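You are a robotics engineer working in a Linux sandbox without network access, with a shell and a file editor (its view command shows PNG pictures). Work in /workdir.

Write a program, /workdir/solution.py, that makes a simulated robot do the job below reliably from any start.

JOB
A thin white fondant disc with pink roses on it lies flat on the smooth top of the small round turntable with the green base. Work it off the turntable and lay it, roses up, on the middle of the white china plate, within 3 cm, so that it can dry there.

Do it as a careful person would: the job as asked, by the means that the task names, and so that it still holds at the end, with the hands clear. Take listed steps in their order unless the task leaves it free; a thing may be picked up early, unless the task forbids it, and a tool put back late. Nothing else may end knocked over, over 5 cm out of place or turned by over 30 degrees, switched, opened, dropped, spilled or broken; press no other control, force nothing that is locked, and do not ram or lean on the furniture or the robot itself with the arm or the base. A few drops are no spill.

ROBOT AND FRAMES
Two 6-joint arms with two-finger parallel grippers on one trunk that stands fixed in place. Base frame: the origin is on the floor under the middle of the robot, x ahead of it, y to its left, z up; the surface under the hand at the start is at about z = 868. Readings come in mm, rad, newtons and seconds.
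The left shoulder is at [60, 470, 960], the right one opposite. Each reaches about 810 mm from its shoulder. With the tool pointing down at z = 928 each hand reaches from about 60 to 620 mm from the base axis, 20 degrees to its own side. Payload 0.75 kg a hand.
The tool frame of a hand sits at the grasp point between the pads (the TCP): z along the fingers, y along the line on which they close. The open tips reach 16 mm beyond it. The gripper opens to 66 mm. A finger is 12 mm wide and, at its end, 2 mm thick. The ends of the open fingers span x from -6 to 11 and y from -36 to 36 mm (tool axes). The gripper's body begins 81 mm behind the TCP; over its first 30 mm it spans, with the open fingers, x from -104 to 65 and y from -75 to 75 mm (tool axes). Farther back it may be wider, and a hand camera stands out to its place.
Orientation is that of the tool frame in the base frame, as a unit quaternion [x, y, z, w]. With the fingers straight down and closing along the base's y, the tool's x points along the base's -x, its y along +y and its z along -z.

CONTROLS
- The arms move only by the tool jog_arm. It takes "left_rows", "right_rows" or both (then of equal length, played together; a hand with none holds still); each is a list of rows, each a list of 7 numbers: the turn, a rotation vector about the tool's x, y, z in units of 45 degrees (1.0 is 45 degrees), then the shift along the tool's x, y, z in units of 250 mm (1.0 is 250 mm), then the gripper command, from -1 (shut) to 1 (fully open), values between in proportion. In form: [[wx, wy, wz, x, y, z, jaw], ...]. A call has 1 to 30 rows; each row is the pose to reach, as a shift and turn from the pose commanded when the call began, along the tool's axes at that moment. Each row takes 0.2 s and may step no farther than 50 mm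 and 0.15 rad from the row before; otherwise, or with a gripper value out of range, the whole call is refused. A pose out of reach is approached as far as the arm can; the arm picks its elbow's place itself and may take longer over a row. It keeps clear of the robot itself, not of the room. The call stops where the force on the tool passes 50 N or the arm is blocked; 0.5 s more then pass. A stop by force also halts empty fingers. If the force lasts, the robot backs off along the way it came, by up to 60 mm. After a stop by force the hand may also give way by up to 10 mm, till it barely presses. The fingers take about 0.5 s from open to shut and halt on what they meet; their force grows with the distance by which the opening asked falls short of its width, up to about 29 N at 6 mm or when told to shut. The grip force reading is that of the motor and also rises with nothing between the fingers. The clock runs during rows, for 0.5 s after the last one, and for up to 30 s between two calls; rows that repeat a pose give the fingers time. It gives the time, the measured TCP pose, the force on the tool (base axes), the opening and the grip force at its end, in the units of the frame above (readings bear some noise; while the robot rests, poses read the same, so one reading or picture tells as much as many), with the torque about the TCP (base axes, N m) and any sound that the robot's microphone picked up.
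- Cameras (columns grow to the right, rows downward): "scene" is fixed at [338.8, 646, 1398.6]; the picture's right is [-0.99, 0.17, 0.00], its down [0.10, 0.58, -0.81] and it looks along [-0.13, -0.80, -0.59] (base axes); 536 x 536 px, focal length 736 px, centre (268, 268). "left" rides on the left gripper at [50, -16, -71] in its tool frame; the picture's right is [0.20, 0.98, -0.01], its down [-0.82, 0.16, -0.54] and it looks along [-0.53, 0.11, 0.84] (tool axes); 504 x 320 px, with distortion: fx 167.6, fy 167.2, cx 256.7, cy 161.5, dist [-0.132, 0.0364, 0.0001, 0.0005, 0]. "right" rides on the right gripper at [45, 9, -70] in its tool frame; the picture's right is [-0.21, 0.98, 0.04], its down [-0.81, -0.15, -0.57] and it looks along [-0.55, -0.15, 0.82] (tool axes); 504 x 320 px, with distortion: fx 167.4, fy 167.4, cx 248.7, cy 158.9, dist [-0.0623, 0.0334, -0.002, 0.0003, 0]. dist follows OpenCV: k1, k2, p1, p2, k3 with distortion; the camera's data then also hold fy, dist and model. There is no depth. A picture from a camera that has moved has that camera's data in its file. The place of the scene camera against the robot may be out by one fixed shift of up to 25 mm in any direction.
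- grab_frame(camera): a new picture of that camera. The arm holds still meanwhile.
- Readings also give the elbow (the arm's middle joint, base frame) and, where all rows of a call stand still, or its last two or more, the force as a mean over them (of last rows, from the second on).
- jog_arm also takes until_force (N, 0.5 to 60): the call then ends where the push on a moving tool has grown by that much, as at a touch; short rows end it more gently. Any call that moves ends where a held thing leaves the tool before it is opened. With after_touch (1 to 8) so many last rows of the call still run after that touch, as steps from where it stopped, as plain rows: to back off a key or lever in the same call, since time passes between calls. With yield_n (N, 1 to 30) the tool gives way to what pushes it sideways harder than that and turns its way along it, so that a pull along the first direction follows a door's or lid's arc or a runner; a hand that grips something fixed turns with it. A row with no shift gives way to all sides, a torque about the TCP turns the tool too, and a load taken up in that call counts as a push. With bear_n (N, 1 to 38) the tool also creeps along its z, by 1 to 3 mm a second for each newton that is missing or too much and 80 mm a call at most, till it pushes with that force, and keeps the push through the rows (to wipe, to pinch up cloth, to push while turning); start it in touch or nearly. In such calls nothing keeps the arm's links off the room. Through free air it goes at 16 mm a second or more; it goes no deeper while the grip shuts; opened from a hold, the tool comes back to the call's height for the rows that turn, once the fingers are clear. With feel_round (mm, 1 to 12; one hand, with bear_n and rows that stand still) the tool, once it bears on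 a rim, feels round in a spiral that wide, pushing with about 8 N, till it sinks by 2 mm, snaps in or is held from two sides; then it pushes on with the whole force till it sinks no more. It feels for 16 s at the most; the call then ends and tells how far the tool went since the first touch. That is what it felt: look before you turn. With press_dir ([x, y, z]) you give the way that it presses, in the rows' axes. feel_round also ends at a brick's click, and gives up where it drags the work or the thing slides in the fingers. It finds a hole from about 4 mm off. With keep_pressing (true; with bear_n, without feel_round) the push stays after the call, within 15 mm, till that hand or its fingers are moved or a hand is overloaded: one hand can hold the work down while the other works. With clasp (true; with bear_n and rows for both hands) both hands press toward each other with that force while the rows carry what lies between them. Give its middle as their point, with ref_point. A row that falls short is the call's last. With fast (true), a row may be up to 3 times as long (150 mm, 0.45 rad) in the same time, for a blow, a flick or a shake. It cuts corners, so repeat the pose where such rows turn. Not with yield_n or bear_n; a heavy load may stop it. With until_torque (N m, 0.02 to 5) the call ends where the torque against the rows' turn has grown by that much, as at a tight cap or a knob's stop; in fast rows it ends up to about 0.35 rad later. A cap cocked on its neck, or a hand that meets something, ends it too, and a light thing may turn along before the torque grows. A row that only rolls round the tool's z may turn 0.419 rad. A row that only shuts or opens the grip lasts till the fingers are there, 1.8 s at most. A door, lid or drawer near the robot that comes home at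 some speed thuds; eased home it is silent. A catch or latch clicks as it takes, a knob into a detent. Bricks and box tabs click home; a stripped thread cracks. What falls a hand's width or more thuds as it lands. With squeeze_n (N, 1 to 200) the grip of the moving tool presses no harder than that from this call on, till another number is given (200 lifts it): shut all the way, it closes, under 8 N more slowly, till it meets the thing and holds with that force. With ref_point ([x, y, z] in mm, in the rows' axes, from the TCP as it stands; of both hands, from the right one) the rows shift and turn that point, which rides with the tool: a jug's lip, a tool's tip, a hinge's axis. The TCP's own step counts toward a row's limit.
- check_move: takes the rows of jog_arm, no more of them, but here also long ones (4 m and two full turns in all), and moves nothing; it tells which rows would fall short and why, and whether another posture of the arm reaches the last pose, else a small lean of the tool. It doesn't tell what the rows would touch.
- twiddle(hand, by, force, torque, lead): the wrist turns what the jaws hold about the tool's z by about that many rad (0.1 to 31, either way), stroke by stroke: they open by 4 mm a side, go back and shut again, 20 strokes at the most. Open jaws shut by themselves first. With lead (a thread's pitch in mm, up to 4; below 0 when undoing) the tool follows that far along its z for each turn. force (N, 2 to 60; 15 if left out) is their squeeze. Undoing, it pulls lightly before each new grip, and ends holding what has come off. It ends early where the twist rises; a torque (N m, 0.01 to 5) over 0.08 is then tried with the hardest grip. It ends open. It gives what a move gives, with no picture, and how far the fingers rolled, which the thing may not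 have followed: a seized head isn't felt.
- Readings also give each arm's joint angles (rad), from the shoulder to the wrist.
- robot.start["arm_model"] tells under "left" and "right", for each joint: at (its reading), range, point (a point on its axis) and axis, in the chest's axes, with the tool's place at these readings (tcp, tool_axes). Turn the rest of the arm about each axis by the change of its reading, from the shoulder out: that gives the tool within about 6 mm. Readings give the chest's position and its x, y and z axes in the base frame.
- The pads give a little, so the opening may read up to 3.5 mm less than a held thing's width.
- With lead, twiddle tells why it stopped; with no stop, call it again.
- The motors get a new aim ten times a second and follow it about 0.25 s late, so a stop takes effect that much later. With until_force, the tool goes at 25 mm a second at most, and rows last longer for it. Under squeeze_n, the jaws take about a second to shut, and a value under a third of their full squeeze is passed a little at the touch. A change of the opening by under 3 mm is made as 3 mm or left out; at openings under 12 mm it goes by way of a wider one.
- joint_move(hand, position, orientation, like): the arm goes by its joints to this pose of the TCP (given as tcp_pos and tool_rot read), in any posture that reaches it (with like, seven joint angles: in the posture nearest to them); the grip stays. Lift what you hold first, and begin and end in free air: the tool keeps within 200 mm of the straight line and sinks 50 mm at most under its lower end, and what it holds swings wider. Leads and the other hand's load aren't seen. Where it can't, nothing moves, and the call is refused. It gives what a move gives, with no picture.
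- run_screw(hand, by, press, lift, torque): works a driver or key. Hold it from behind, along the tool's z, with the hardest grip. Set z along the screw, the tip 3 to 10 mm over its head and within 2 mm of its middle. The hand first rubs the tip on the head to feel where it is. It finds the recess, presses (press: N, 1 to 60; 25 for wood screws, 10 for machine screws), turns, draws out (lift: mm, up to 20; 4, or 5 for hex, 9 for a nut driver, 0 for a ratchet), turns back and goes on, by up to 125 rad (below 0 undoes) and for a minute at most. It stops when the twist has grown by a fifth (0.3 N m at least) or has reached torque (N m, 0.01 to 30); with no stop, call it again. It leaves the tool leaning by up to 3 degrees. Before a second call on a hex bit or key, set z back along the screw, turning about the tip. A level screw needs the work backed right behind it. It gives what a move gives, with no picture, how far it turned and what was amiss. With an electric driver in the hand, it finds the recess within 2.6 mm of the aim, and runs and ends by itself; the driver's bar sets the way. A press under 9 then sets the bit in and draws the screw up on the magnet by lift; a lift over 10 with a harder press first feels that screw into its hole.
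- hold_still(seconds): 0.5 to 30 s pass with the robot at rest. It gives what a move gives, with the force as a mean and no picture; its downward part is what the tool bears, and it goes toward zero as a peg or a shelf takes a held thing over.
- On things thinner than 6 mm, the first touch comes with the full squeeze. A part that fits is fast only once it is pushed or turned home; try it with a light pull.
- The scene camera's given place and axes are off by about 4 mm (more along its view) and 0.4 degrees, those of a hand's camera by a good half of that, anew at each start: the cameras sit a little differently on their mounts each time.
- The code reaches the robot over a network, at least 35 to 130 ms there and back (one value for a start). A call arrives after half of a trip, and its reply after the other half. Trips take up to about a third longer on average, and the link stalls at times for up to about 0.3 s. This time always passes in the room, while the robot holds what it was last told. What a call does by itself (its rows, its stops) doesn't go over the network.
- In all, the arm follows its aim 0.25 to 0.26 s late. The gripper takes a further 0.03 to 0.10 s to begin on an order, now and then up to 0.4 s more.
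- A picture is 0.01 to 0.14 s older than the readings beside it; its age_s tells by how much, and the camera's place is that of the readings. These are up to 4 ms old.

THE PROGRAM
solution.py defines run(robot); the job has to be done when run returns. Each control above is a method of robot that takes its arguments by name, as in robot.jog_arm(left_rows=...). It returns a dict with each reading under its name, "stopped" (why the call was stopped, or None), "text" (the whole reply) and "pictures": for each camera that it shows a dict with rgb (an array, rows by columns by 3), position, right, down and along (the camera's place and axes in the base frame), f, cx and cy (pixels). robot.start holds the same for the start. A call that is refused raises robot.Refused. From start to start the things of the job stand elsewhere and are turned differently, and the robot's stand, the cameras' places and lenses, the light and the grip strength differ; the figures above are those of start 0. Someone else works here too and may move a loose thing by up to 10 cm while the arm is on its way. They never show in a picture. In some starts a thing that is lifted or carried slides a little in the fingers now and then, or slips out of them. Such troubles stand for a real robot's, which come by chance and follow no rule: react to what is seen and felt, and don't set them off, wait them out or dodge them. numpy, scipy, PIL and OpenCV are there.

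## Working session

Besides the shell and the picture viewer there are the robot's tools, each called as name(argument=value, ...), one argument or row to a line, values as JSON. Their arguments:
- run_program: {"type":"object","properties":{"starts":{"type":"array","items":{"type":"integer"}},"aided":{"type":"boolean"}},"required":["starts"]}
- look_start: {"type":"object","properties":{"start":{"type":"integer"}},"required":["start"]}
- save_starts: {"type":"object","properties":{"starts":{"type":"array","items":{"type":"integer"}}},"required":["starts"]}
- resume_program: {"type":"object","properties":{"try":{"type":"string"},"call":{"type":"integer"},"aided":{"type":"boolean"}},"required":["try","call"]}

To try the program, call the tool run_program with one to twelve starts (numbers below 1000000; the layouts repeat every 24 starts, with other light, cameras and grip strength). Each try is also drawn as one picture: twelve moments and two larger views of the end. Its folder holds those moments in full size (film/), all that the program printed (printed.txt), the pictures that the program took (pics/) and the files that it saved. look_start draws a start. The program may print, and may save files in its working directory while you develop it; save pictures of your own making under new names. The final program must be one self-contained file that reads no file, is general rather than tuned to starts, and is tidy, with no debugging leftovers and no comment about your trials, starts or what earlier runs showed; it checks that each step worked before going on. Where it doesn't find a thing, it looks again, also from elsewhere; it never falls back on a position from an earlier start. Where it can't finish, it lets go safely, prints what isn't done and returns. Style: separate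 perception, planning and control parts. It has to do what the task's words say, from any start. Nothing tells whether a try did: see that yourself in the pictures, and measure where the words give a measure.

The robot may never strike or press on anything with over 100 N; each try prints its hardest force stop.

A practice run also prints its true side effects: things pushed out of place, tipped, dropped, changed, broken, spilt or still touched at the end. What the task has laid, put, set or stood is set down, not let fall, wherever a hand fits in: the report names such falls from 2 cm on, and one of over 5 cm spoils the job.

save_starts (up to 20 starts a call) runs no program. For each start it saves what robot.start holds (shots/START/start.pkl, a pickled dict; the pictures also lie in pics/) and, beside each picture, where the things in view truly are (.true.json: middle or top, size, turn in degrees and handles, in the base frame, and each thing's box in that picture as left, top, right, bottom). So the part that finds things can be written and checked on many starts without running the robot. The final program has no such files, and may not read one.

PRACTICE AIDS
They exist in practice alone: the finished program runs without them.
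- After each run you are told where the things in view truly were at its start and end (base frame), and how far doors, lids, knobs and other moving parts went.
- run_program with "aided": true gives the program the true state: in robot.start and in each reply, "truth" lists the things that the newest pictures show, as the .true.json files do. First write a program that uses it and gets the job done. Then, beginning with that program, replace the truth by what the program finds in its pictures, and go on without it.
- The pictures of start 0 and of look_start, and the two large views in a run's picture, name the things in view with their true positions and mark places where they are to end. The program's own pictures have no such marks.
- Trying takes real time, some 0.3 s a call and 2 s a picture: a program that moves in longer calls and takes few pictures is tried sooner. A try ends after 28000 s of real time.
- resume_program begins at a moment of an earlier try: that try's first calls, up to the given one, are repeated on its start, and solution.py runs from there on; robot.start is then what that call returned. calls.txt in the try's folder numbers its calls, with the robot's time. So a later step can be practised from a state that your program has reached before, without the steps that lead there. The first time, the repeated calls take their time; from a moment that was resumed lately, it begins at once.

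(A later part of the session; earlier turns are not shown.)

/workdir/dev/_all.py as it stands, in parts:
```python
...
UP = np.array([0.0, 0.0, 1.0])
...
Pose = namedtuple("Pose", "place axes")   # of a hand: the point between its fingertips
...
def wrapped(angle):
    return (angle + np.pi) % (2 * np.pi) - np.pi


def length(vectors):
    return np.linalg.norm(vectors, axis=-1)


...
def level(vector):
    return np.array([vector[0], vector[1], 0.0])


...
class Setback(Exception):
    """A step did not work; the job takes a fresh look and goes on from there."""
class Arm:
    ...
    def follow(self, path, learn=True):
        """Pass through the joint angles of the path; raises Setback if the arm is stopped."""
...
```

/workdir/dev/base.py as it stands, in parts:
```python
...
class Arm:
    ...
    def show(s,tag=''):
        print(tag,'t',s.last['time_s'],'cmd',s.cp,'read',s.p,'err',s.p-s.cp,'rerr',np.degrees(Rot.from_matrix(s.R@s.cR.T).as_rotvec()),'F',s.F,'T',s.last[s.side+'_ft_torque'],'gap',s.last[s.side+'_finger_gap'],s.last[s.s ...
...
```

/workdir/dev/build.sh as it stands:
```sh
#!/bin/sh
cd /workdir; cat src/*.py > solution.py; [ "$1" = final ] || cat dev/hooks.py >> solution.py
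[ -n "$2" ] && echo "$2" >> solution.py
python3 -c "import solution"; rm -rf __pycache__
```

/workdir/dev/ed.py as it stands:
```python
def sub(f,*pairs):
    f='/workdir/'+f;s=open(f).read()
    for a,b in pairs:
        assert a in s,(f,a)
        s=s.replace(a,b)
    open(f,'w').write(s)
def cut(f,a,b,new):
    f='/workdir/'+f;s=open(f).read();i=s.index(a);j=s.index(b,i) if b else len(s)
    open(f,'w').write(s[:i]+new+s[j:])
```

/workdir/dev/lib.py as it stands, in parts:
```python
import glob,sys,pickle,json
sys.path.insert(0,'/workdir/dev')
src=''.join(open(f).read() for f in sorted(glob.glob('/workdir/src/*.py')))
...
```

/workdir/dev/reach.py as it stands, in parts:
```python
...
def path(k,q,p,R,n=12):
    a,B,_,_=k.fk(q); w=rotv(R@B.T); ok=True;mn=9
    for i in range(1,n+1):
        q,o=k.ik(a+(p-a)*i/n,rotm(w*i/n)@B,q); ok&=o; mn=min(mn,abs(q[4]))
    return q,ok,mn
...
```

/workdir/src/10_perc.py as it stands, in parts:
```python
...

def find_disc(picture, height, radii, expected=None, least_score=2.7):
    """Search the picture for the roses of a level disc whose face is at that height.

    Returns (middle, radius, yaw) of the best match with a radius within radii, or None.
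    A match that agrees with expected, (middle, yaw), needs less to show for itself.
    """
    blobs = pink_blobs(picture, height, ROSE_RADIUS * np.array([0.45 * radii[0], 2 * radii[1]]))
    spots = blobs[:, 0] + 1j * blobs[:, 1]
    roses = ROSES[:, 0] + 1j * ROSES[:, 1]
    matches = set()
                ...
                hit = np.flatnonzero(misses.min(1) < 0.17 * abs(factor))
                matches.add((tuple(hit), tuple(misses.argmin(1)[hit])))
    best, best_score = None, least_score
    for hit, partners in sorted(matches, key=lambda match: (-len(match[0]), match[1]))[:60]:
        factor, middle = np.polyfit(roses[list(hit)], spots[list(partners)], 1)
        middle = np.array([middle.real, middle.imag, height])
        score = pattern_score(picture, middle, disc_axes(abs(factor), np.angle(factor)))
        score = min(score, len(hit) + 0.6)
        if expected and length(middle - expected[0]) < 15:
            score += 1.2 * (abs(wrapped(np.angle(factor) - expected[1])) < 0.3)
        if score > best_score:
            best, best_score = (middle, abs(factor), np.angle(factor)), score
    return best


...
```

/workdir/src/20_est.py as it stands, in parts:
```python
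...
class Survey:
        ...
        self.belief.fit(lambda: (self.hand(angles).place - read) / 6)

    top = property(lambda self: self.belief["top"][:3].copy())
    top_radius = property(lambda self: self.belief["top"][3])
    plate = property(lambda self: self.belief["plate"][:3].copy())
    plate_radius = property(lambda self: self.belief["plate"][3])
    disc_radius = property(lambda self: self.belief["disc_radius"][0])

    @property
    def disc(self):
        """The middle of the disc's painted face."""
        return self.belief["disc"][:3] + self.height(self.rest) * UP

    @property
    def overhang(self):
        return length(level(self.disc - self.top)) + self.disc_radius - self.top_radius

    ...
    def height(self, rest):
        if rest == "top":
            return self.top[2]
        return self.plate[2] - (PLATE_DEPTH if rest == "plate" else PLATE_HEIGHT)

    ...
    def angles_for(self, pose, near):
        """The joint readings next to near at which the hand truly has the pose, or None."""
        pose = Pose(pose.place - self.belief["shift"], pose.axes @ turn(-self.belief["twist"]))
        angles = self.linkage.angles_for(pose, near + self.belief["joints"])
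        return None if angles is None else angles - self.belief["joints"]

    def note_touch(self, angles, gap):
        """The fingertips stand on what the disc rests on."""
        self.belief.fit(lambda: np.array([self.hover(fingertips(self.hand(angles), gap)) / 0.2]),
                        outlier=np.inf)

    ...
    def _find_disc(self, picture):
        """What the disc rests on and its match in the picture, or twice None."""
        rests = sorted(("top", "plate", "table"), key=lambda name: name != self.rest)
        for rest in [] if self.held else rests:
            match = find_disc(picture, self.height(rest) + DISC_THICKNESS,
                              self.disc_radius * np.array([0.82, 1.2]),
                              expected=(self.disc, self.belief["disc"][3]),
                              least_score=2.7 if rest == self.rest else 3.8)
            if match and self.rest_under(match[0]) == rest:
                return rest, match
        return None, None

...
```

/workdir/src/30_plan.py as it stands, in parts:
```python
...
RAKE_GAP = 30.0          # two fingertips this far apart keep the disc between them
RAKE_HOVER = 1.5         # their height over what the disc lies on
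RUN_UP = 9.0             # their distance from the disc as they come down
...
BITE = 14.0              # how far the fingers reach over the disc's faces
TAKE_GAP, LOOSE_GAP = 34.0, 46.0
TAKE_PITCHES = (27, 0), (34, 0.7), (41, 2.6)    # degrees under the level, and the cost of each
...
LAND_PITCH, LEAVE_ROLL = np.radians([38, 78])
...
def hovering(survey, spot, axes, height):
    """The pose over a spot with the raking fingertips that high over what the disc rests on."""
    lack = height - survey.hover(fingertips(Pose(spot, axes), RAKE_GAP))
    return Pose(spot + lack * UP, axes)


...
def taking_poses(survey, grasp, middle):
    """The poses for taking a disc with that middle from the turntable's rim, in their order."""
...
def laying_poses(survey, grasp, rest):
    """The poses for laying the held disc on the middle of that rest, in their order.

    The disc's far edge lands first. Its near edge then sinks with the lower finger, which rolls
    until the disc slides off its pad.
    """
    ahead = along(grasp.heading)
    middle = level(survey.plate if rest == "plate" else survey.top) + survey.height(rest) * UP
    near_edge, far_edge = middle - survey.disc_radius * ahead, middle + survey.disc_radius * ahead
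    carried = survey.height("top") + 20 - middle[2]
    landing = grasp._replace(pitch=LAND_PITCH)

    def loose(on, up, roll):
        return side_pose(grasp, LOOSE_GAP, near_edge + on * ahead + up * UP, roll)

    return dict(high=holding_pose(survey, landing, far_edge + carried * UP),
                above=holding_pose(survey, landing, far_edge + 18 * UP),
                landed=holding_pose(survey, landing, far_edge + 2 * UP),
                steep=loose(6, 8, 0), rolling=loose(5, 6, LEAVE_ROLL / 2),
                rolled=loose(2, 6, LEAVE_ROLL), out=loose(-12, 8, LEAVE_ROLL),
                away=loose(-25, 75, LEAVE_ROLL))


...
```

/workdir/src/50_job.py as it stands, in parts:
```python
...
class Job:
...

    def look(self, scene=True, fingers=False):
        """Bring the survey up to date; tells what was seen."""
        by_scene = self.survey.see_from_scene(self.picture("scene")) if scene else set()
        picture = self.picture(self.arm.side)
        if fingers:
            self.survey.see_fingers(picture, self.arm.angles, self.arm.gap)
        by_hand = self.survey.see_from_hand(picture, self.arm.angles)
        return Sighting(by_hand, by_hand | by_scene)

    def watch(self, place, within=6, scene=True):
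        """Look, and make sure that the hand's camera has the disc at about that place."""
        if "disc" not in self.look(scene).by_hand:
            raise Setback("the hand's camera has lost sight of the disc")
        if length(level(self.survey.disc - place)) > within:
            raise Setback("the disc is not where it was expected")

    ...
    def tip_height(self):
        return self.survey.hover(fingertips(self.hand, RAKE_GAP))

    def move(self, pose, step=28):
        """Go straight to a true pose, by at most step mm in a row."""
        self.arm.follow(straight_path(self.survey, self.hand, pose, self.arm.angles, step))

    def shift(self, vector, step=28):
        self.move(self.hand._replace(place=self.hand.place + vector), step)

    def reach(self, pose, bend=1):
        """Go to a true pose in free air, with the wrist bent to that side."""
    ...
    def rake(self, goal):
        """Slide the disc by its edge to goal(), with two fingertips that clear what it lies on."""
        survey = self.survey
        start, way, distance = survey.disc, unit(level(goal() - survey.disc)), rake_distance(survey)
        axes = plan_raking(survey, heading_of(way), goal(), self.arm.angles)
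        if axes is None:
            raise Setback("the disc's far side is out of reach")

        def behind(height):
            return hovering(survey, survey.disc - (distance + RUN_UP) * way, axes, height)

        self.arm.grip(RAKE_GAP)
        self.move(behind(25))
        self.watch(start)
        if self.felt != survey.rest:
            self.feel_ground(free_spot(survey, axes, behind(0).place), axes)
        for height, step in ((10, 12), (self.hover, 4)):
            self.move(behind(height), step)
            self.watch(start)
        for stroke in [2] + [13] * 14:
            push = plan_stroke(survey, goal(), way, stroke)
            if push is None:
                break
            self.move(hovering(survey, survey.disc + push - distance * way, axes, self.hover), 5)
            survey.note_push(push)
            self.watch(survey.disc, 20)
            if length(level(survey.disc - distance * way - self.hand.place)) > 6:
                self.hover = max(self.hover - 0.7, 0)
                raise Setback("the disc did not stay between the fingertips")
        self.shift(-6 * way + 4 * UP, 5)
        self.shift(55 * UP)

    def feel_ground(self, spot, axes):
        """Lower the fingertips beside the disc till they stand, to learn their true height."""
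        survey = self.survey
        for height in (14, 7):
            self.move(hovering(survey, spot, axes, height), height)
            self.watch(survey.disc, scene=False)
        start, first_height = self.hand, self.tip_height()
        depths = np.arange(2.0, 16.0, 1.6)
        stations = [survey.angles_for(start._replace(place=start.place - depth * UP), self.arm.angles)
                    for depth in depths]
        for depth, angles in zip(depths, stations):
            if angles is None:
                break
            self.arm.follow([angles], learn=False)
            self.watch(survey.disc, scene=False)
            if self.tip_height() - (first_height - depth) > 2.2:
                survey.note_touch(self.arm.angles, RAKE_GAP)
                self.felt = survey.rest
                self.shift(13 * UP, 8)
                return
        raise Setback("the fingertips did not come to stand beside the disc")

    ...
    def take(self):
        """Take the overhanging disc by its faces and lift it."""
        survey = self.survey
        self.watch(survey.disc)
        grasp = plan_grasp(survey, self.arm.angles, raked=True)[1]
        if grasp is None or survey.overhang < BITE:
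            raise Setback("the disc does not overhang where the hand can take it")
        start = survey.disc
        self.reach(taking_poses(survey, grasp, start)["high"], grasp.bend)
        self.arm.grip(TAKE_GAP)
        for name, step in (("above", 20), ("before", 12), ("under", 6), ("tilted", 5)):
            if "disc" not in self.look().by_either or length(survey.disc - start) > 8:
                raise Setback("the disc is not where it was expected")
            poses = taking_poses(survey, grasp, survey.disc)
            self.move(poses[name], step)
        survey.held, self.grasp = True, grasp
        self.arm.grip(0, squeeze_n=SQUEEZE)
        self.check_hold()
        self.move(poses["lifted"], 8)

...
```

```bash
cd /workdir && cat > dev/show.sh <<'EOF'
#!/bin/sh
# show.sh run first last
awk -v a=$2 -v b=$3 '{n=$1+0; if(n>0)c=n} c>=a&&c<=b' /workdir/runs/$1/out.txt | sed -E 's/ top\[[^]]*\]//; s/\([0-9 ]*\) \([0-9 ]*\) (m[0-9c]+ )?\(/\1(/g; s/  +/ /g; s/\[ /[/g; s/\. /  /g; s/  +/ /g' | cut -c1-170
EOF
chmod +x dev/show.sh; dev/show.sh 011_start3 12 48; echo; dev/show.sh 011_start8 34 84 | grep -v move; echo; dev/show.sh 011_start15 98 120
```

```text
 13 look rake/watch dpt top d [-10.2 -23.3] oh-15.8 tip25.7 corr [0.1 0.5 -0.4] | m7 (17 28 0) | m10 (8 43 60) TRUE d[-9 -23 7.] tilt 0 spin -0.0
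 14 move ke/feel_ground [24.6 2.6 15 ] err [-1.8 -0.5 -1.1] gap 30.0
 15 look l_ground/watch dt top d [-10.2 -23.3] oh-15.9 tip12.8 corr [0 -0.1 -0.1] | m10 (0 40 43) TRUE d[-9 -23 7.] tilt 0 spin -0.0
 16 move ke/feel_ground [24.7 2.7 8 ] err [-0.1 -1.5 -1.8] gap 30.0
 17 look l_ground/watch dt top d [-10.1 -23.3] oh-15.9 tip5.0 corr [0.1 0.3 -0.2] | m10 (0 28 38) TRUE d[-9 -23 7.] tilt 0 spin -0.0
 19 look l_ground/watch dt top d [-10.1 -23.3] oh-15.9 tip3.2 corr [0.2 -0.3 -0 ] | m10 (0 27 32) TRUE d[-9 -23 7.] tilt 0 spin -0.0
 21 look l_ground/watch dt top d [-10 -23.3] oh-15.9 tip3.2 corr [-0 -0.2 -0.1] | m10 (0 27 37) TRUE d[-9 -23 7.] tilt 0 spin -0.0
 23 look l_ground/watch dt top d [-10 -23.3] oh-15.9 tip2.8 corr [0.1 0.1 0.2] | m10 (0 23 35) TRUE d[-9 -23 7.] tilt 0 spin -0.0
 24 move l_ground/shift [27.8 3.8 14.2] err [-0 -0.5 -3.6] gap 30.0
 25 move ng_to_rim/rake [24.3 3.4 11 ] err [-1.1 -0.3 -1.4] gap 30.0
 27 look rake/watch dpt top d [-9.8 -22.5] oh-15.4 tip8.2 corr [-0.2 0.1 -0.4] | m6 (29 27 0) | m10 (7 39 39) TRUE d[-9 -23 7.] tilt 0 spin -0.0
 28 move ng_to_rim/rake [24.2 3.4 2.5] err [0.5 -0.5 -0.6] gap 30.0
 30 look rake/watch dt top d [-9.8 -22.6] oh-15.4 tip1.1 corr [0.1 -0.3 0.2] | m6 (26 26 0) | m10 (0 29 35) TRUE d[-9 -23 7.] tilt 0 spin -0.0
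 31 move ng_to_rim/rake [15.4 -3.3 2.5] err [-0.1 -0.4 0.4] gap 30.0
 33 look rake/watch dt top d [-9.9 -22.7] oh-15.2 tip1.6 corr [0.5 0.1 -0.1] | (32 22 0) | m10 (0 33 37) TRUE d[-9 -23 7.] tilt 0 spin 0.0
 34 move ng_to_rim/rake [6.5 -10.1 2.5] err [-0.7 0.4 -0 ] gap 30.0
 36 look rake/watch dpt top d [-10.5 -22.8] oh-14.9 tip1.3 corr [0.4 0.7 -0.1] | (29 17 0) | m9 (9 43 36) TRUE d[-10 -23 7.] tilt 0 spin -0.1
Setback: the disc did not stay between the fingertips
 37 move back_off/shift [1.2 -12.7 31.7] err [-1.5 -2 -2 ] gap 30.0
 38 move back_off/shift [-0.3 -14.6 65 ] err [0.7 2 3.2] gap 30.0
 40 look find_disc dpt top d [-10.7 -22.9] oh-14.8 tip65.7 corr [-0.7 -0 -1.5] | m10 (22 23 0) | m10 (39 61 43) TRUE d[-10 -23 7.] tilt 0 spin -0.1
 41 move k_around/reach [-11.9 -22.9 106.3] err [0.7 0.9 2 ] gap 30.0
 43 look r>/look_around dpt top d [-10.6 -22.8] oh-14.8 tip106.3 corr [0.2 -1.3 -0.9] | m10 (25 33 0) | m8 (17 69 66) TRUE d[-10 -23 7.] tilt 0 spin -0.1
 44 move k_around/reach [-1.4 -22.8 57.4] err [-1 -1.2 -1.1] gap 30.0
 46 look r>/look_around dpt top d [-10.7 -22.7] oh-14.8 tip56.4 corr [0.3 0.2 1.1] | m10 (28 23 0) | m10 (11 62 60) TRUE d[-10 -23 7.] tilt 0 spin -0.1
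 plan_grasp {'raked': False} (4.89, (49, 27, 1, -1))
 plan_raking {} (array([-7.7, -6 , -2.1]), array([1.6, 1.3, -9.8]))
 47 grip 30.0 -> 30.0 0.1
 48 move ng_to_rim/rake [21.9 2.7 26 ] err [1.1 1.4 -0.5] gap 30.0

 34 look l_ground/watch dpt top d [-15.1 19.4] oh-24.5 tip4.2 corr [-0 0.2 -0.2] | m7 (8 13 15) TRUE d[-15 19 8.] tilt 0 spin 0.0
 36 look l_ground/watch dpt top d [-15 19.4] oh-24.5 tip2.9 corr [0.1 0.1 0.2] | m7 (8 11 0) TRUE d[-15 19 8.] tilt 0 spin 0.0
 38 look l_ground/watch dpt top d [-15.3 19.4] oh-24.3 tip1.9 corr [-0.3 -0 -0.1] | m7 (8 11 17) TRUE d[-15 19 8.] tilt 0 spin 0.0
 42 look rake/watch dp top d [-14.7 18.9] oh-23.9 tip12.3 corr [0.2 0.1 -0.6] | (56 14 0) | m6 (10 0 0) TRUE d[-15 19 8.] tilt 0 spin 0.0
Setback: the disc is not where it was expected
 46 look find_disc dp top d [-14.7 18.7] oh-24.1 tip63.5 corr [-0.6 -0.1 -1.3] | m5 (54 30 0) | m7 (14 0 0) TRUE d[-15 19 8.] tilt 0 spin 0.0
 49 look r>/look_around dpt top d [-14.8 18.5] oh-24.3 tip102.0 corr [2.7 -0 -4.3] | m5 (57 40 0) | m5 (22 8 0) TRUE d[-15 19 8.] tilt 0 spin 0.0
 52 look r>/look_around dpt top d [-14.8 18.5] oh-24.4 tip58.8 corr [0.1 -0.2 2.5] | m5 (58 32 0) | m9 (11 14 0) TRUE d[-15 19 8.] tilt 0 spin 0.0
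 plan_grasp {'raked': False} (0.56, (7, 27, 1, 1))
 plan_raking {} (array([-8.7, -4.4, -2.1]), array([1.9, 0.9, -9.8]))
 53 grip 30.0 -> 30.1 0.1
 56 look rake/watch dpt top d [-14.7 18.6] oh-24.4 tip26.7 corr [-2.2 0 2.2] | (55 17 0) | m7 (12 7 0) TRUE d[-15 19 8.] tilt 0 spin 0.0
 59 look rake/watch dpt top d [-14.6 18.6] oh-24.4 tip11.1 corr [-0.2 0.1 1.2] | (58 13 0) | m7 (10 9 0) TRUE d[-15 19 8.] tilt 0 spin 0.0
 62 look rake/watch dpt top d [-14.4 18.9] oh-24.3 tip2.6 corr [0.1 0.2 0.3] | (58 12 0) | m7 (9 10 0) TRUE d[-15 19 8.] tilt 0 spin 0.0
 65 look rake/watch dpt top d [-18.2 18 ] oh-22.5 tip-0.8 corr [0.5 0.2 -0.2] | (58 12 0) | m9 (10 7 0) TRUE d[-19 18 8.] tilt 0 spin 1.7
 68 look rake/watch dp top d [-32 9.4] oh-14.8 tip1.3 corr [0.1 -0.1 -0 ] | (58 17 0) | m9 (8 0 0) TRUE d[-33 10 8.] tilt 0 spin 7.1
 71 look rake/watch dpt top d [-46.3 2 ] oh-1.7 tip2.5 corr [0.2 0 0.2] | (58 16 0) | m10 (9 9 0) TRUE d[-48 3 8.] tilt 0 spin 9.2
 74 look rake/watch dp top d [-57.2 -6.4] oh9.5 tip2.1 corr [0.3 0 -0.1] | (58 20 0) | m10 (8 0 0) TRUE d[-59 -5 8.] tilt 0 spin 15.9
 77 look rake/watch d top d [-63 -12.9] oh16.3 tip1.2 corr [0 0.1 -0.5] | (58 20 0) | m8 (0 0 0) TRUE d[-64 -12 8.] tilt 0 spin 20.9
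 80 look rake/watch d top d [-65.6 -17.4] oh19.8 tip1.7 corr [-0 0.1 0.1] | (58 20 0) | m7 (0 0 0) TRUE d[-67 -16 8.] tilt 0 spin 24.4
 84 look take/watch p top d [-63.8 -16.6] oh17.9 tip58.6 corr [1.4 0.8 -0.3] | m4 (58 25 0) | (11 0 0) TRUE d[-66 -17 8.] tilt 0 spin 24.9
Setback: the hand's camera has lost sight of the disc

 98 look lay t top d [-47.2 -37.5] oh20.5 tip31.8 corr [-1 0.1 0.5] | (46 25 0) | (0 17 27) TRUE d[-44 -35 43.] tilt 26 spin 5.3
 plan_laying {} (0.3, (32, 52, -1, 1))
 99 move lay [5.9 239.5 52.9] err [-1.3 -0.8 -8.1] gap 3.2
101 look lay p top d [-47.3 -37.5] oh20.5 tip29.7 corr [-1.4 0.9 -2.6] | (43 25 0) | (21 0 0) TRUE d[13 248 38.] tilt 38 spin 5.3
102 move lay [5.9 239.5 8.9] err [0.8 -0.3 -1 ] gap 3.2
104 look lay p top d [-47.3 -37.5] oh20.5 tip-4.6 corr [0.2 0 0.1] | (44 25 0) | (27 0 0) TRUE d[17 248 4.] tilt 38 spin 5.3
105 move lay [5.8 239.5 -7.1] err [0.4 0.3 1.8] gap 3.2
107 look lay p top d [-47.3 -37.5] oh20.5 tip-17.7 corr [0 -0 0.3] | (42 25 0) | (24 0 0) TRUE d[16 248 -9.] tilt 38 spin 5.3
108 grip 46.0 -> 45.8 0.2
109 move lay [4.2 238.5 -19.9] err [-0.2 0.6 1.5] gap 45.8
110 move lay [7.7 223.6 -25 ] err [0.1 0.4 -2.3] gap 45.8
111 move lay [0.7 209.7 -33.1] err [0.2 -0.9 -2.1] gap 45.8
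112 move lay [-11.2 202.3 -31.1] err [0.1 0.2 -1.2] gap 45.8
113 move lay [-22.2 195.3 35.9] err [-0.2 0.3 0.6] gap 45.8
115 look find_disc dp plate d [16.2 240.3] oh201.0 tip74.6 corr [0.4 -0.6 1 ] | m10 (48 37 0) | m5 (63 0 0) TRUE d[16 242 -34.] tilt 0 spin 5.3
The disc lies on the middle of the plate.
END top [417.5 -114.8 823.1] R72.2 plate [424.5 126.5 794.1] R95.2 disc [433.7 125.5 785.5] r32.3 mount [-1.8 0.6 2.2] calls 116
```

```bash
cd /workdir && cat > /tmp/e7.py <<'EOF'
import sys; sys.path.insert(0,'/workdir/dev')
from ed import *
sub('src/10_perc.py',("expected=None, least_score=2.7):","expected=None):"),("None, least_score\n","None, 3.3\n"),
('''        if expected and length(middle - expected[0]) < 15:
            score += 1.2 * (abs(wrapped(np.angle(factor) - expected[1])) < 0.3)
''','''        if expected and abs(wrapped(np.angle(factor) - expected[1])) < 0.35:
            score += 1.6 if length(middle - expected[0]) < 15 else 0.8
'''))
sub('src/20_est.py',('''self.belief["disc"][3]),
                              least_score=2.7 if rest == self.rest else 3.8)''','''self.belief["disc"][3]))'''))
sub('src/30_plan.py',("steep=loose(6, 8, 0), rolling=loose(5, 6, LEAVE_ROLL / 2)","steep=loose(6, 9, 0), rolling=loose(5, 9, LEAVE_ROLL / 2)"),
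("rolled=loose(2, 6, LEAVE_ROLL), out=loose(-12, 8, LEAVE_ROLL)","rolled=loose(2, 8, LEAVE_ROLL), out=loose(-12, 10, LEAVE_ROLL)"),
("survey.height(rest) * UP\n","survey.height(rest) * UP\n    middle -= SLIDE_ON * ahead\n"),
("TAKE_GAP, LOOSE_GAP =","SLIDE_ON = 4.0           # how far it slides ahead as it comes off the lower finger\nTAKE_GAP, LOOSE_GAP ="),
("RAKE_HOVER = 1.5","RAKE_HOVER = 1.7"))
cut('src/50_job.py','    def watch','    @property','''    def watch(self, within=7):
        """Look, and make sure that the hand knows its place and that the disc is in its own."""
        expected, sighting = self.survey.disc, self.look()
        if "disc" not in sighting.by_either or not sighting.by_hand & {"disc", self.survey.rest}:
            raise Setback("the cameras have lost sight of the disc")
        if length(level(self.survey.disc - expected)) > within:
            raise Setback("the disc is not where it was expected")

''')
cut('src/50_job.py','        for height in (14, 7):','        raise Setback("the fingertips did not','''        for height in (16, 8):
            self.move(hovering(survey, spot, axes, height), height)
            self.watch()
        start, heights = self.hand, [self.tip_height()]
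        stations = [survey.angles_for(Pose(start.place - (heights[0] + depth) * UP, start.axes),
                                      self.arm.angles) for depth in (2.5, 6, 9.5, 13)]
        for angles in itertools.takewhile(lambda station: station is not None, stations):
            self.arm.creep(angles)
            self.watch()
            heights.append(self.tip_height())
            if heights[-2] - heights[-1] < 0.7:
                survey.note_touch(self.arm.angles, RAKE_GAP)
                self.felt = survey.rest
                self.shift(14 * UP, 8)
                return
''')
sub('src/50_job.py',("start, way, distance = survey.disc, unit","way, distance = unit"),("self.watch(start)","self.watch()"),("self.watch(survey.disc, 20)","self.watch(within=20)"),("self.watch(survey.disc)","self.watch()"),
("def look(self, scene=True, fingers=False)","def look(self, fingers=False)"),(' if scene else set()',''),
('''        start = survey.disc
        self.reach(taking_poses(survey, grasp, start)["high"], grasp.bend)''','''        self.reach(taking_poses(survey, grasp, survey.disc)["high"], grasp.bend)'''),
('''            if "disc" not in self.look().by_either or length(survey.disc - start) > 8:
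''','''            expected = survey.disc
            if "disc" not in self.look().by_either or length(survey.disc - expected) > 7:
'''),("self.arm.creep(angles)","self.arm.follow([angles], learn=False)"))
EOF
python3 /tmp/e7.py; grep -h "look take" runs/011_start{2,3,8,12,15}/out.txt | sed -E 's/TRUE.*//; s/  +/ /g; s/\([0-9 ]*\) \([0-9 ]*\) //' | cut -c1-130
```

```text
 60 look take/watch dpt top d [-60.7 -15.7] oh19.9 tip61.0 corr [-0.2 1.1 -1.1] | m3 (42 28 0) | m6 (17 45 64) 
 64 look take dpt top d [-60.8 -15.9] oh20.1 tip82.2 corr [ 0.9 -1. -1.5] | m5 (52 28 0) | m8 (19 27 45) 
 67 look take dpt top d [-60.9 -15.9] oh20.1 tip28.4 corr [-0. -2.2 1.8] | m5 (54 28 0) | m4 (42 33 38) 
 70 look take dpt top d [-61. -16.] oh20.2 tip-8.0 corr [-0.2 -0.7 0.4] | m5 (52 28 0) | m5 (33 33 0) 
 73 look take dpt top d [-61.1 -16.1] oh20.4 tip-12.3 corr [-0.4 0.4 0.1] | m4 (53 28 0) | m5 (40 28 16) 
124 look take/watch dpt top d [-41.9 -45. ] oh21.4 tip57.2 corr [-0. 0.2 -1. ] | m10 (24 16 0) | m10 (32 44 38) 
129 look take dpt top d [-41.9 -45.2] oh21.6 tip82.0 corr [4.6 1.2 1.9] | m10 (28 30 0) | m7 (27 43 0) 
132 look take dpt top d [-42. -45.2] oh21.7 tip27.8 corr [-0.3 -0.2 0.2] | m10 (28 29 0) | m5 (25 42 32) 
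135 look take dpt top d [-42. -45.2] oh21.6 tip-9.0 corr [-0.1 -0.6 -0.7] | m10 (28 30 0) | m5 (15 30 0) 
138 look take dpt top d [-42.1 -45.2] oh21.7 tip-13.3 corr [-1. -0.6 0.4] | m8 (28 31 0) | m6 (12 33 36) 
 84 look take/watch p top d [-63.8 -16.6] oh17.9 tip58.6 corr [ 1.4 0.8 -0.3] | m4 (58 25 0) | (11 0 0) 
123 look take/watch dpt top d [-63.2 -16.1] oh17.1 tip56.6 corr [ 0.1 -0. -0.1] | m5 (58 26 0) | m8 (20 13 0) 
127 look take dt top d [-63.4 -16.4] oh17.3 tip83.3 corr [-3.1 -2.1 4. ] | m5 (58 27 0) | m5 (0 12 0) 
130 look take top d [-63.4 -16.3] oh17.3 tip33.0 corr [-0. 0.1 0. ] | m5 (58 27 0) | (0 0 0) 
133 look take t top d [-63.3 -16.3] oh17.3 tip-11.0 corr [ 0.4 -0.8 -2.5] | m5 (58 27 0) | (0 0 7) 
136 look take top d [-63.3 -16.3] oh17.2 tip-13.2 corr [0. 0. 0.] | m5 (58 27 0) | (0 0 0) 
 70 look take/watch dt top d [-48.5 42.5] oh18.7 tip61.6 corr [-0.2 0.3 0. ] | (28 25 0) | m10 (0 45 67) 
 74 look take dt top d [-49.3 41.9] oh18.8 tip77.7 corr [-0.5 -0.8 -1.1] | m5 (35 27 0) | m6 (0 33 53) 
 77 look take dt top d [-49.4 41.9] oh18.9 tip34.3 corr [-0.4 0.1 0.1] | m5 (35 27 0) | m4 (0 46 39) 
 80 look take dt top d [-49.4 41.9] oh18.9 tip-6.0 corr [0.3 0.1 0.3] | m5 (33 27 0) | m4 (0 37 7) 
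 83 look take dt top d [-49.4 41.8] oh18.9 tip-12.9 corr [-0.1 -0.1 -0. ] | m4 (34 27 0) | m4 (0 45 0) 
 80 look take/watch dpt top d [-47.4 -36.9] oh20.2 tip59.1 corr [ 0.3 -0.6 -0.6] | m5 (33 25 0) | m10 (8 46 62) 
 84 look take dpt top d [-47.3 -37.2] oh20.3 tip90.2 corr [ 1.3 -2.4 1.5] | m5 (46 25 0) | m7 (28 39 39) 
 87 look take dpt top d [-47.2 -37.4] oh20.3 tip28.6 corr [ 0.1 -0.7 -0.5] | m5 (46 25 0) | m4 (34 25 18) 
 90 look take dpt top d [-47.2 -37.5] oh20.4 tip-8.2 corr [-0.5 -0.8 -0.1] | m5 (46 25 0) | m5 (17 25 7) 
 93 look take pt top d [-47.2 -37.5] oh20.4 tip-13.9 corr [-0.1 -0.2 0.5] | m4 (46 25 0) | (17 24 0) 
```

```bash
cd /workdir && dev/build.sh dev && cat > dev/rakes.sh <<'EOF'
#!/bin/sh
# tip heights and spins while feeling and raking
for d in /workdir/runs/$1_start*; do echo "$(basename $d) feel: $(grep 'l_ground/watch' $d/out.txt | sed -E 's/.*tip([-0-9.]+).*/\1/' | tr '\n' ' ')| rake: $(grep 'rake/watch' $d/out.txt | sed -E 's/.*tip([-0-9.]+).*spin ([-0-9]+).*/\1(\2)/; s/.*tip([-0-9.]+).*/\1/' | tr '\n' ' ')" | cut -c1-260; done
EOF
chmod +x dev/rakes.sh
```

```text
(no output)
```

run_program(
  starts=[0,3,5,8,10,4,6,7],
  aided=true,
)

```text
start 0: the program ran to its end; ended at 92 s after 83 calls; force stops 0; side effects: none; picture: runs/012_start0/film.png
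truly, at the start (base frame, mm): pink rose topper middle [360.0, -76.0, 917.0], turned -70.0 degrees; side plate middle [335.0, 161.0, 878.0], turned 1.0 degrees; turntable plate middle [398.0, -83.0, 909.0], turned to 0.0 degrees (shut 0.0, open 360.0); icing turntable middle [398.0, -83.0, 885.0], turned -89.0 degrees; green liner brush middle [615.0, -203.0, 872.0], turned -176.0 degrees; orange wash brush middle [622.0, -251.0, 872.0], turned -180.0 degrees; purple paintbrush middle [642.0, 73.0, 872.0], turned -56.0 degrees; part-painted topper middle [584.0, 205.0, 870.0], turned -86.0 degrees; pink dusting brush middle [629.0, -300.0, 872.0], turned 176.0 degrees; washing-up liquid middle [440.0, 533.0, 981.0], turned -157.0 degrees; gold dust pan middle [725.0, -94.0, 874.0], turned -80.0 degrees; plain topper middle [705.0, 91.0, 870.0], turned -47.0 degrees
truly, at the end (base frame, mm): pink rose topper middle [341.0, 157.0, 876.0], turned -34.0 degrees; side plate middle [335.0, 161.0, 878.0], turned 1.0 degrees; turntable plate middle [398.0, -83.0, 909.0], turned to 3.4 degrees (shut 0.0, open 360.0); icing turntable middle [398.0, -83.0, 885.0], turned -89.0 degrees; part-painted topper middle [584.0, 205.0, 870.0], turned -86.0 degrees; purple paintbrush middle [642.0, 73.0, 872.0], turned -56.0 degrees; washing-up liquid middle [440.0, 533.0, 981.0], turned -157.0 degrees; plain topper middle [705.0, 91.0, 870.0], turned -47.0 degrees
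truly, parts that move: turntable plate turns from 0 (shut) to 360 (open) degrees: 0 at the start, -0.1 to 3.5 on the way, 3.4 at the end
The disc lies on the middle of the plate.

start 3: the program ran to its end; ended at 116 s after 93 calls; force stops 0; side effects: none; picture: runs/012_start3/film.png
truly, at the start (base frame, mm): pink rose topper middle [374.0, -92.0, 811.0], turned -38.0 degrees; side plate middle [334.0, 138.0, 775.0], turned -3.0 degrees; turntable plate middle [383.0, -69.0, 804.0], turned to -0.0 degrees (shut 0.0, open 360.0); icing turntable middle [383.0, -69.0, 783.0], turned -94.0 degrees; green liner brush middle [565.0, -190.0, 770.0], turned 179.0 degrees; orange wash brush middle [567.0, -233.0, 770.0], turned 175.0 degrees; part-painted topper middle [571.0, 167.0, 768.0], turned -124.0 degrees; pink dusting brush middle [570.0, -276.0, 770.0], turned 171.0 degrees; gold dust pan middle [696.0, -34.0, 773.0], turned -41.0 degrees; paint palette middle [655.0, 233.0, 773.0], turned -109.0 degrees; cupcake middle [514.0, -450.0, 795.0]
truly, at the end (base frame, mm): pink rose topper middle [336.0, 136.0, 774.0], turned -36.0 degrees; side plate middle [334.0, 138.0, 775.0], turned -3.0 degrees; turntable plate middle [383.0, -69.0, 804.0], turned to 2.9 degrees (shut 0.0, open 360.0); icing turntable middle [383.0, -69.0, 783.0], turned -94.0 degrees; part-painted topper middle [571.0, 167.0, 768.0], turned -124.0 degrees; plain topper middle [675.0, 79.0, 768.0], turned -108.0 degrees; paint palette middle [655.0, 233.0, 773.0], turned -109.0 degrees; green liner brush middle [565.0, -190.0, 770.0], turned 179.0 degrees
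truly, parts that move: turntable plate turns from 0 (shut) to 360 (open) degrees: -0 at the start, -0 to 3.3 on the way, 2.9 at the end
The disc lies on the middle of the plate.

start 5: the program ran to its end; ended at 207 s after 201 calls; force stops 0; side effects: none; picture: runs/012_start5/film.png
truly, at the start (base frame, mm): pink rose topper middle [525.0, -65.0, 979.0], turned -157.0 degrees; side plate middle [480.0, 136.0, 934.0], turned 107.0 degrees; turntable plate middle [504.0, -92.0, 971.0], turned to 0.0 degrees (shut 0.0, open 360.0); cupcake middle [649.0, -603.0, 955.0]; icing turntable middle [504.0, -92.0, 943.0], turned -94.0 degrees; cupcake middle [649.0, -510.0, 955.0]; cake board middle [698.0, -559.0, 925.0], turned -91.0 degrees; washing-up liquid middle [655.0, 256.0, 1043.0], turned -82.0 degrees
truly, at the end (base frame, mm): pink rose topper middle [487.0, 137.0, 932.0], turned -125.0 degrees; side plate middle [480.0, 136.0, 934.0], turned 107.0 degrees; turntable plate middle [503.0, -94.0, 971.0], turned to -14.8 degrees (shut 0.0, open 360.0); icing turntable middle [503.0, -94.0, 943.0], turned -94.0 degrees; washing-up liquid middle [655.0, 256.0, 1043.0], turned -82.0 degrees; part-painted topper middle [728.0, 157.0, 925.0], turned -78.0 degrees; purple paintbrush middle [751.0, 39.0, 927.0], turned -60.0 degrees; plain topper middle [808.0, 92.0, 925.0], turned -139.0 degrees; green liner brush middle [704.0, -224.0, 927.0], turned 179.0 degrees; paint palette middle [825.0, 256.0, 931.0], turned -84.0 degrees; orange wash brush middle [707.0, -271.0, 927.0], turned 175.0 degrees; gold dust pan middle [858.0, -61.0, 930.0], turned -46.0 degrees
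truly, parts that move: turntable plate turns from 0 (shut) to 360 (open) degrees: 0 at the start, -15.3 to 0 on the way, -14.8 at the end
Setback: the disc is not where it was expected
Setback: the disc did not stay between the fingertips
Setback: the disc does not overhang where the hand can take it
The disc lies on the middle of the plate.

start 8: the program ran to its end; ended at 103 s after 89 calls; force stops 0; side effects: none; picture: runs/012_start8/film.png
truly, at the start (base frame, mm): pink rose topper middle [429.0, 368.0, 1016.0], turned -71.0 degrees; side plate middle [456.0, 674.0, 972.0], turned -73.0 degrees
truly, at the end (base frame, mm): pink rose topper middle [463.0, 673.0, 970.0], turned -63.0 degrees; side plate middle [456.0, 674.0, 972.0], turned -73.0 degrees; part-painted topper middle [630.0, 635.0, 963.0], turned -60.0 degrees; turntable plate middle [444.0, 349.0, 1008.0], turned to 15.6 degrees (shut 0.0, open 360.0); icing turntable middle [444.0, 349.0, 981.0], turned -87.0 degrees; purple paintbrush middle [679.0, 512.0, 965.0], turned -53.0 degrees; washing-up liquid middle [622.0, 392.0, 1086.0], turned -28.0 degrees; fondant lump middle [614.0, 973.0, 972.0]; paint palette middle [773.0, 704.0, 969.0], turned -62.0 degrees; plain topper middle [751.0, 535.0, 963.0], turned -51.0 degrees
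truly, parts that move: turntable plate turns from 0 (shut) to 360 (open) degrees: 0 at the start, -2.5 to 15.6 on the way, 15.6 at the end
The disc lies on the middle of the plate.

start 10: the program ran to its end; ended at 97 s after 95 calls; force stops 0; side effects: none; picture: runs/012_start10/film.png
truly, at the start (base frame, mm): pink rose topper middle [416.0, 428.0, 1046.0], turned 117.0 degrees; side plate middle [385.0, 667.0, 1002.0], turned -117.0 degrees; turntable plate middle [394.0, 397.0, 1038.0], turned to 0.0 degrees (shut 0.0, open 360.0); icing turntable middle [394.0, 397.0, 1011.0], turned -86.0 degrees; washing-up liquid middle [606.0, 370.0, 1120.0], turned 71.0 degrees; green liner brush middle [616.0, 286.0, 995.0], turned -173.0 degrees; purple paintbrush middle [631.0, 563.0, 995.0], turned -53.0 degrees; orange wash brush middle [625.0, 238.0, 995.0], turned -177.0 degrees; part-painted topper middle [578.0, 683.0, 993.0], turned -100.0 degrees; pink dusting brush middle [634.0, 190.0, 995.0], turned 179.0 degrees; plain topper middle [687.0, 573.0, 993.0], turned -36.0 degrees; gold dust pan middle [739.0, 378.0, 998.0], turned -127.0 degrees
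truly, at the end (base frame, mm): pink rose topper middle [388.0, 670.0, 1000.0], turned 123.0 degrees; side plate middle [385.0, 667.0, 1002.0], turned -117.0 degrees; turntable plate middle [394.0, 397.0, 1038.0], turned to 16.2 degrees (shut 0.0, open 360.0); part-painted topper middle [578.0, 683.0, 993.0], turned -100.0 degrees; icing turntable middle [394.0, 397.0, 1011.0], turned -86.0 degrees; purple paintbrush middle [631.0, 563.0, 995.0], turned -53.0 degrees; paint palette middle [660.0, 811.0, 999.0], turned -60.0 degrees; plain topper middle [687.0, 573.0, 993.0], turned -36.0 degrees; washing-up liquid middle [606.0, 370.0, 1120.0], turned 71.0 degrees
truly, parts that move: turntable plate turns from 0 (shut) to 360 (open) degrees: 0 at the start, -0.2 to 16.2 on the way, 16.2 at the end
The disc lies on the middle of the plate.

start 4: the program ran to its end; ended at 142 s after 131 calls; force stops 0; side effects: none; picture: runs/012_start4/film.png
truly, at the start (base frame, mm): pink rose topper middle [403.0, -96.0, 1011.0], turned -86.0 degrees; side plate middle [384.0, 175.0, 965.0], turned -31.0 degrees; turntable plate middle [421.0, -76.0, 1003.0], turned to -0.0 degrees (shut 0.0, open 360.0); icing turntable middle [421.0, -76.0, 975.0], turned -93.0 degrees; washing-up liquid middle [537.0, 432.0, 1078.0], turned 56.0 degrees; part-painted topper middle [642.0, 190.0, 956.0], turned -110.0 degrees; green liner brush middle [629.0, -213.0, 958.0], turned 180.0 degrees; purple paintbrush middle [676.0, 61.0, 958.0], turned -60.0 degrees; orange wash brush middle [632.0, -261.0, 958.0], turned 176.0 degrees
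truly, at the end (base frame, mm): pink rose topper middle [389.0, 182.0, 963.0], turned -47.0 degrees; side plate middle [384.0, 175.0, 965.0], turned -31.0 degrees; turntable plate middle [421.0, -76.0, 1003.0], turned to -3.1 degrees (shut 0.0, open 360.0); icing turntable middle [421.0, -76.0, 975.0], turned -93.0 degrees; part-painted topper middle [642.0, 190.0, 956.0], turned -110.0 degrees; purple paintbrush middle [676.0, 61.0, 958.0], turned -60.0 degrees; washing-up liquid middle [537.0, 432.0, 1078.0], turned 56.0 degrees; plain topper middle [755.0, 119.0, 956.0], turned -124.0 degrees
truly, parts that move: turntable plate turns from 0 (shut) to 360 (open) degrees: -0 at the start, -3.1 to 0.2 on the way, -3.1 at the end
Setback: the disc is not where it was expected
Setback: the disc did not stay between the fingertips
The disc lies on the middle of the plate.

start 6: the program ran to its end; ended at 93 s after 89 calls; force stops 0; side effects: none; picture: runs/012_start6/film.png
truly, at the start (base frame, mm): pink rose topper middle [396.0, -127.0, 987.0], turned 166.0 degrees; side plate middle [385.0, 96.0, 942.0], turned 93.0 degrees; turntable plate middle [417.0, -146.0, 979.0], turned to 0.0 degrees (shut 0.0, open 360.0); icing turntable middle [417.0, -146.0, 951.0], turned -91.0 degrees; green liner brush middle [623.0, -270.0, 935.0], turned -178.0 degrees; part-painted topper middle [619.0, 110.0, 933.0], turned -103.0 degrees; orange wash brush middle [628.0, -317.0, 935.0], turned 178.0 degrees; washing-up liquid middle [598.0, 324.0, 1053.0], turned 116.0 degrees; pink dusting brush middle [634.0, -365.0, 935.0], turned 174.0 degrees; purple paintbrush middle [659.0, -3.0, 935.0], turned -58.0 degrees
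truly, at the end (base frame, mm): pink rose topper middle [385.0, 91.0, 940.0], turned -176.0 degrees; side plate middle [385.0, 96.0, 942.0], turned 93.0 degrees; turntable plate middle [415.0, -147.0, 979.0], turned to 1.9 degrees (shut 0.0, open 360.0); icing turntable middle [415.0, -147.0, 951.0], turned -91.0 degrees; part-painted topper middle [619.0, 110.0, 933.0], turned -103.0 degrees; purple paintbrush middle [659.0, -3.0, 935.0], turned -58.0 degrees; washing-up liquid middle [598.0, 324.0, 1053.0], turned 116.0 degrees; plain topper middle [729.0, 34.0, 933.0], turned -84.0 degrees
truly, parts that move: turntable plate turns from 0 (shut) to 360 (open) degrees: 0 at the start, -1.2 to 1.9 on the way, 1.9 at the end
The disc lies on the middle of the plate.

start 7: the program ran to its end; ended at 100 s after 98 calls; force stops 0; side effects: none; picture: runs/012_start7/film.png
truly, at the start (base frame, mm): pink rose topper middle [423.0, -139.0, 904.0], turned -149.0 degrees; side plate middle [410.0, 112.0, 862.0], turned 110.0 degrees; turntable plate middle [409.0, -160.0, 896.0], turned to 0.0 degrees (shut 0.0, open 360.0); icing turntable middle [409.0, -160.0, 871.0], turned -89.0 degrees; washing-up liquid middle [548.0, -419.0, 963.0], turned 113.0 degrees; green liner brush middle [602.0, -265.0, 856.0], turned -176.0 degrees; orange wash brush middle [608.0, -307.0, 856.0], turned -180.0 degrees; pink dusting brush middle [615.0, -350.0, 855.0], turned 176.0 degrees; purple paintbrush middle [624.0, -21.0, 855.0], turned -55.0 degrees; gold dust pan middle [683.0, -140.0, 858.0], turned -112.0 degrees; plain topper middle [696.0, -36.0, 854.0], turned -118.0 degrees; part-painted topper middle [638.0, 52.0, 854.0], turned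 -39.0 degrees
truly, at the end (base frame, mm): pink rose topper middle [415.0, 113.0, 860.0], turned -135.0 degrees; side plate middle [410.0, 112.0, 862.0], turned 110.0 degrees; turntable plate middle [409.0, -160.0, 896.0], turned to 4.3 degrees (shut 0.0, open 360.0); icing turntable middle [409.0, -160.0, 871.0], turned -89.0 degrees; part-painted topper middle [638.0, 52.0, 854.0], turned -39.0 degrees; purple paintbrush middle [624.0, -21.0, 855.0], turned -55.0 degrees; paint palette middle [689.0, 174.0, 859.0], turned -89.0 degrees; plain topper middle [696.0, -36.0, 854.0], turned -118.0 degrees; pink lid middle [732.0, 40.0, 885.0], turned -121.0 degrees; gel colour pot middle [732.0, 40.0, 870.0], turned -121.0 degrees; gold dust pan middle [683.0, -140.0, 858.0], turned -112.0 degrees; fondant lump middle [579.0, 394.0, 862.0]; green liner brush middle [602.0, -265.0, 856.0], turned -176.0 degrees; stick dish middle [692.0, 335.0, 856.0], turned -37.0 degrees
truly, parts that move: turntable plate turns from 0 (shut) to 360 (open) degrees: 0 at the start, 0 to 4.3 on the way, 4.3 at the end
The disc lies on the middle of the plate.
```

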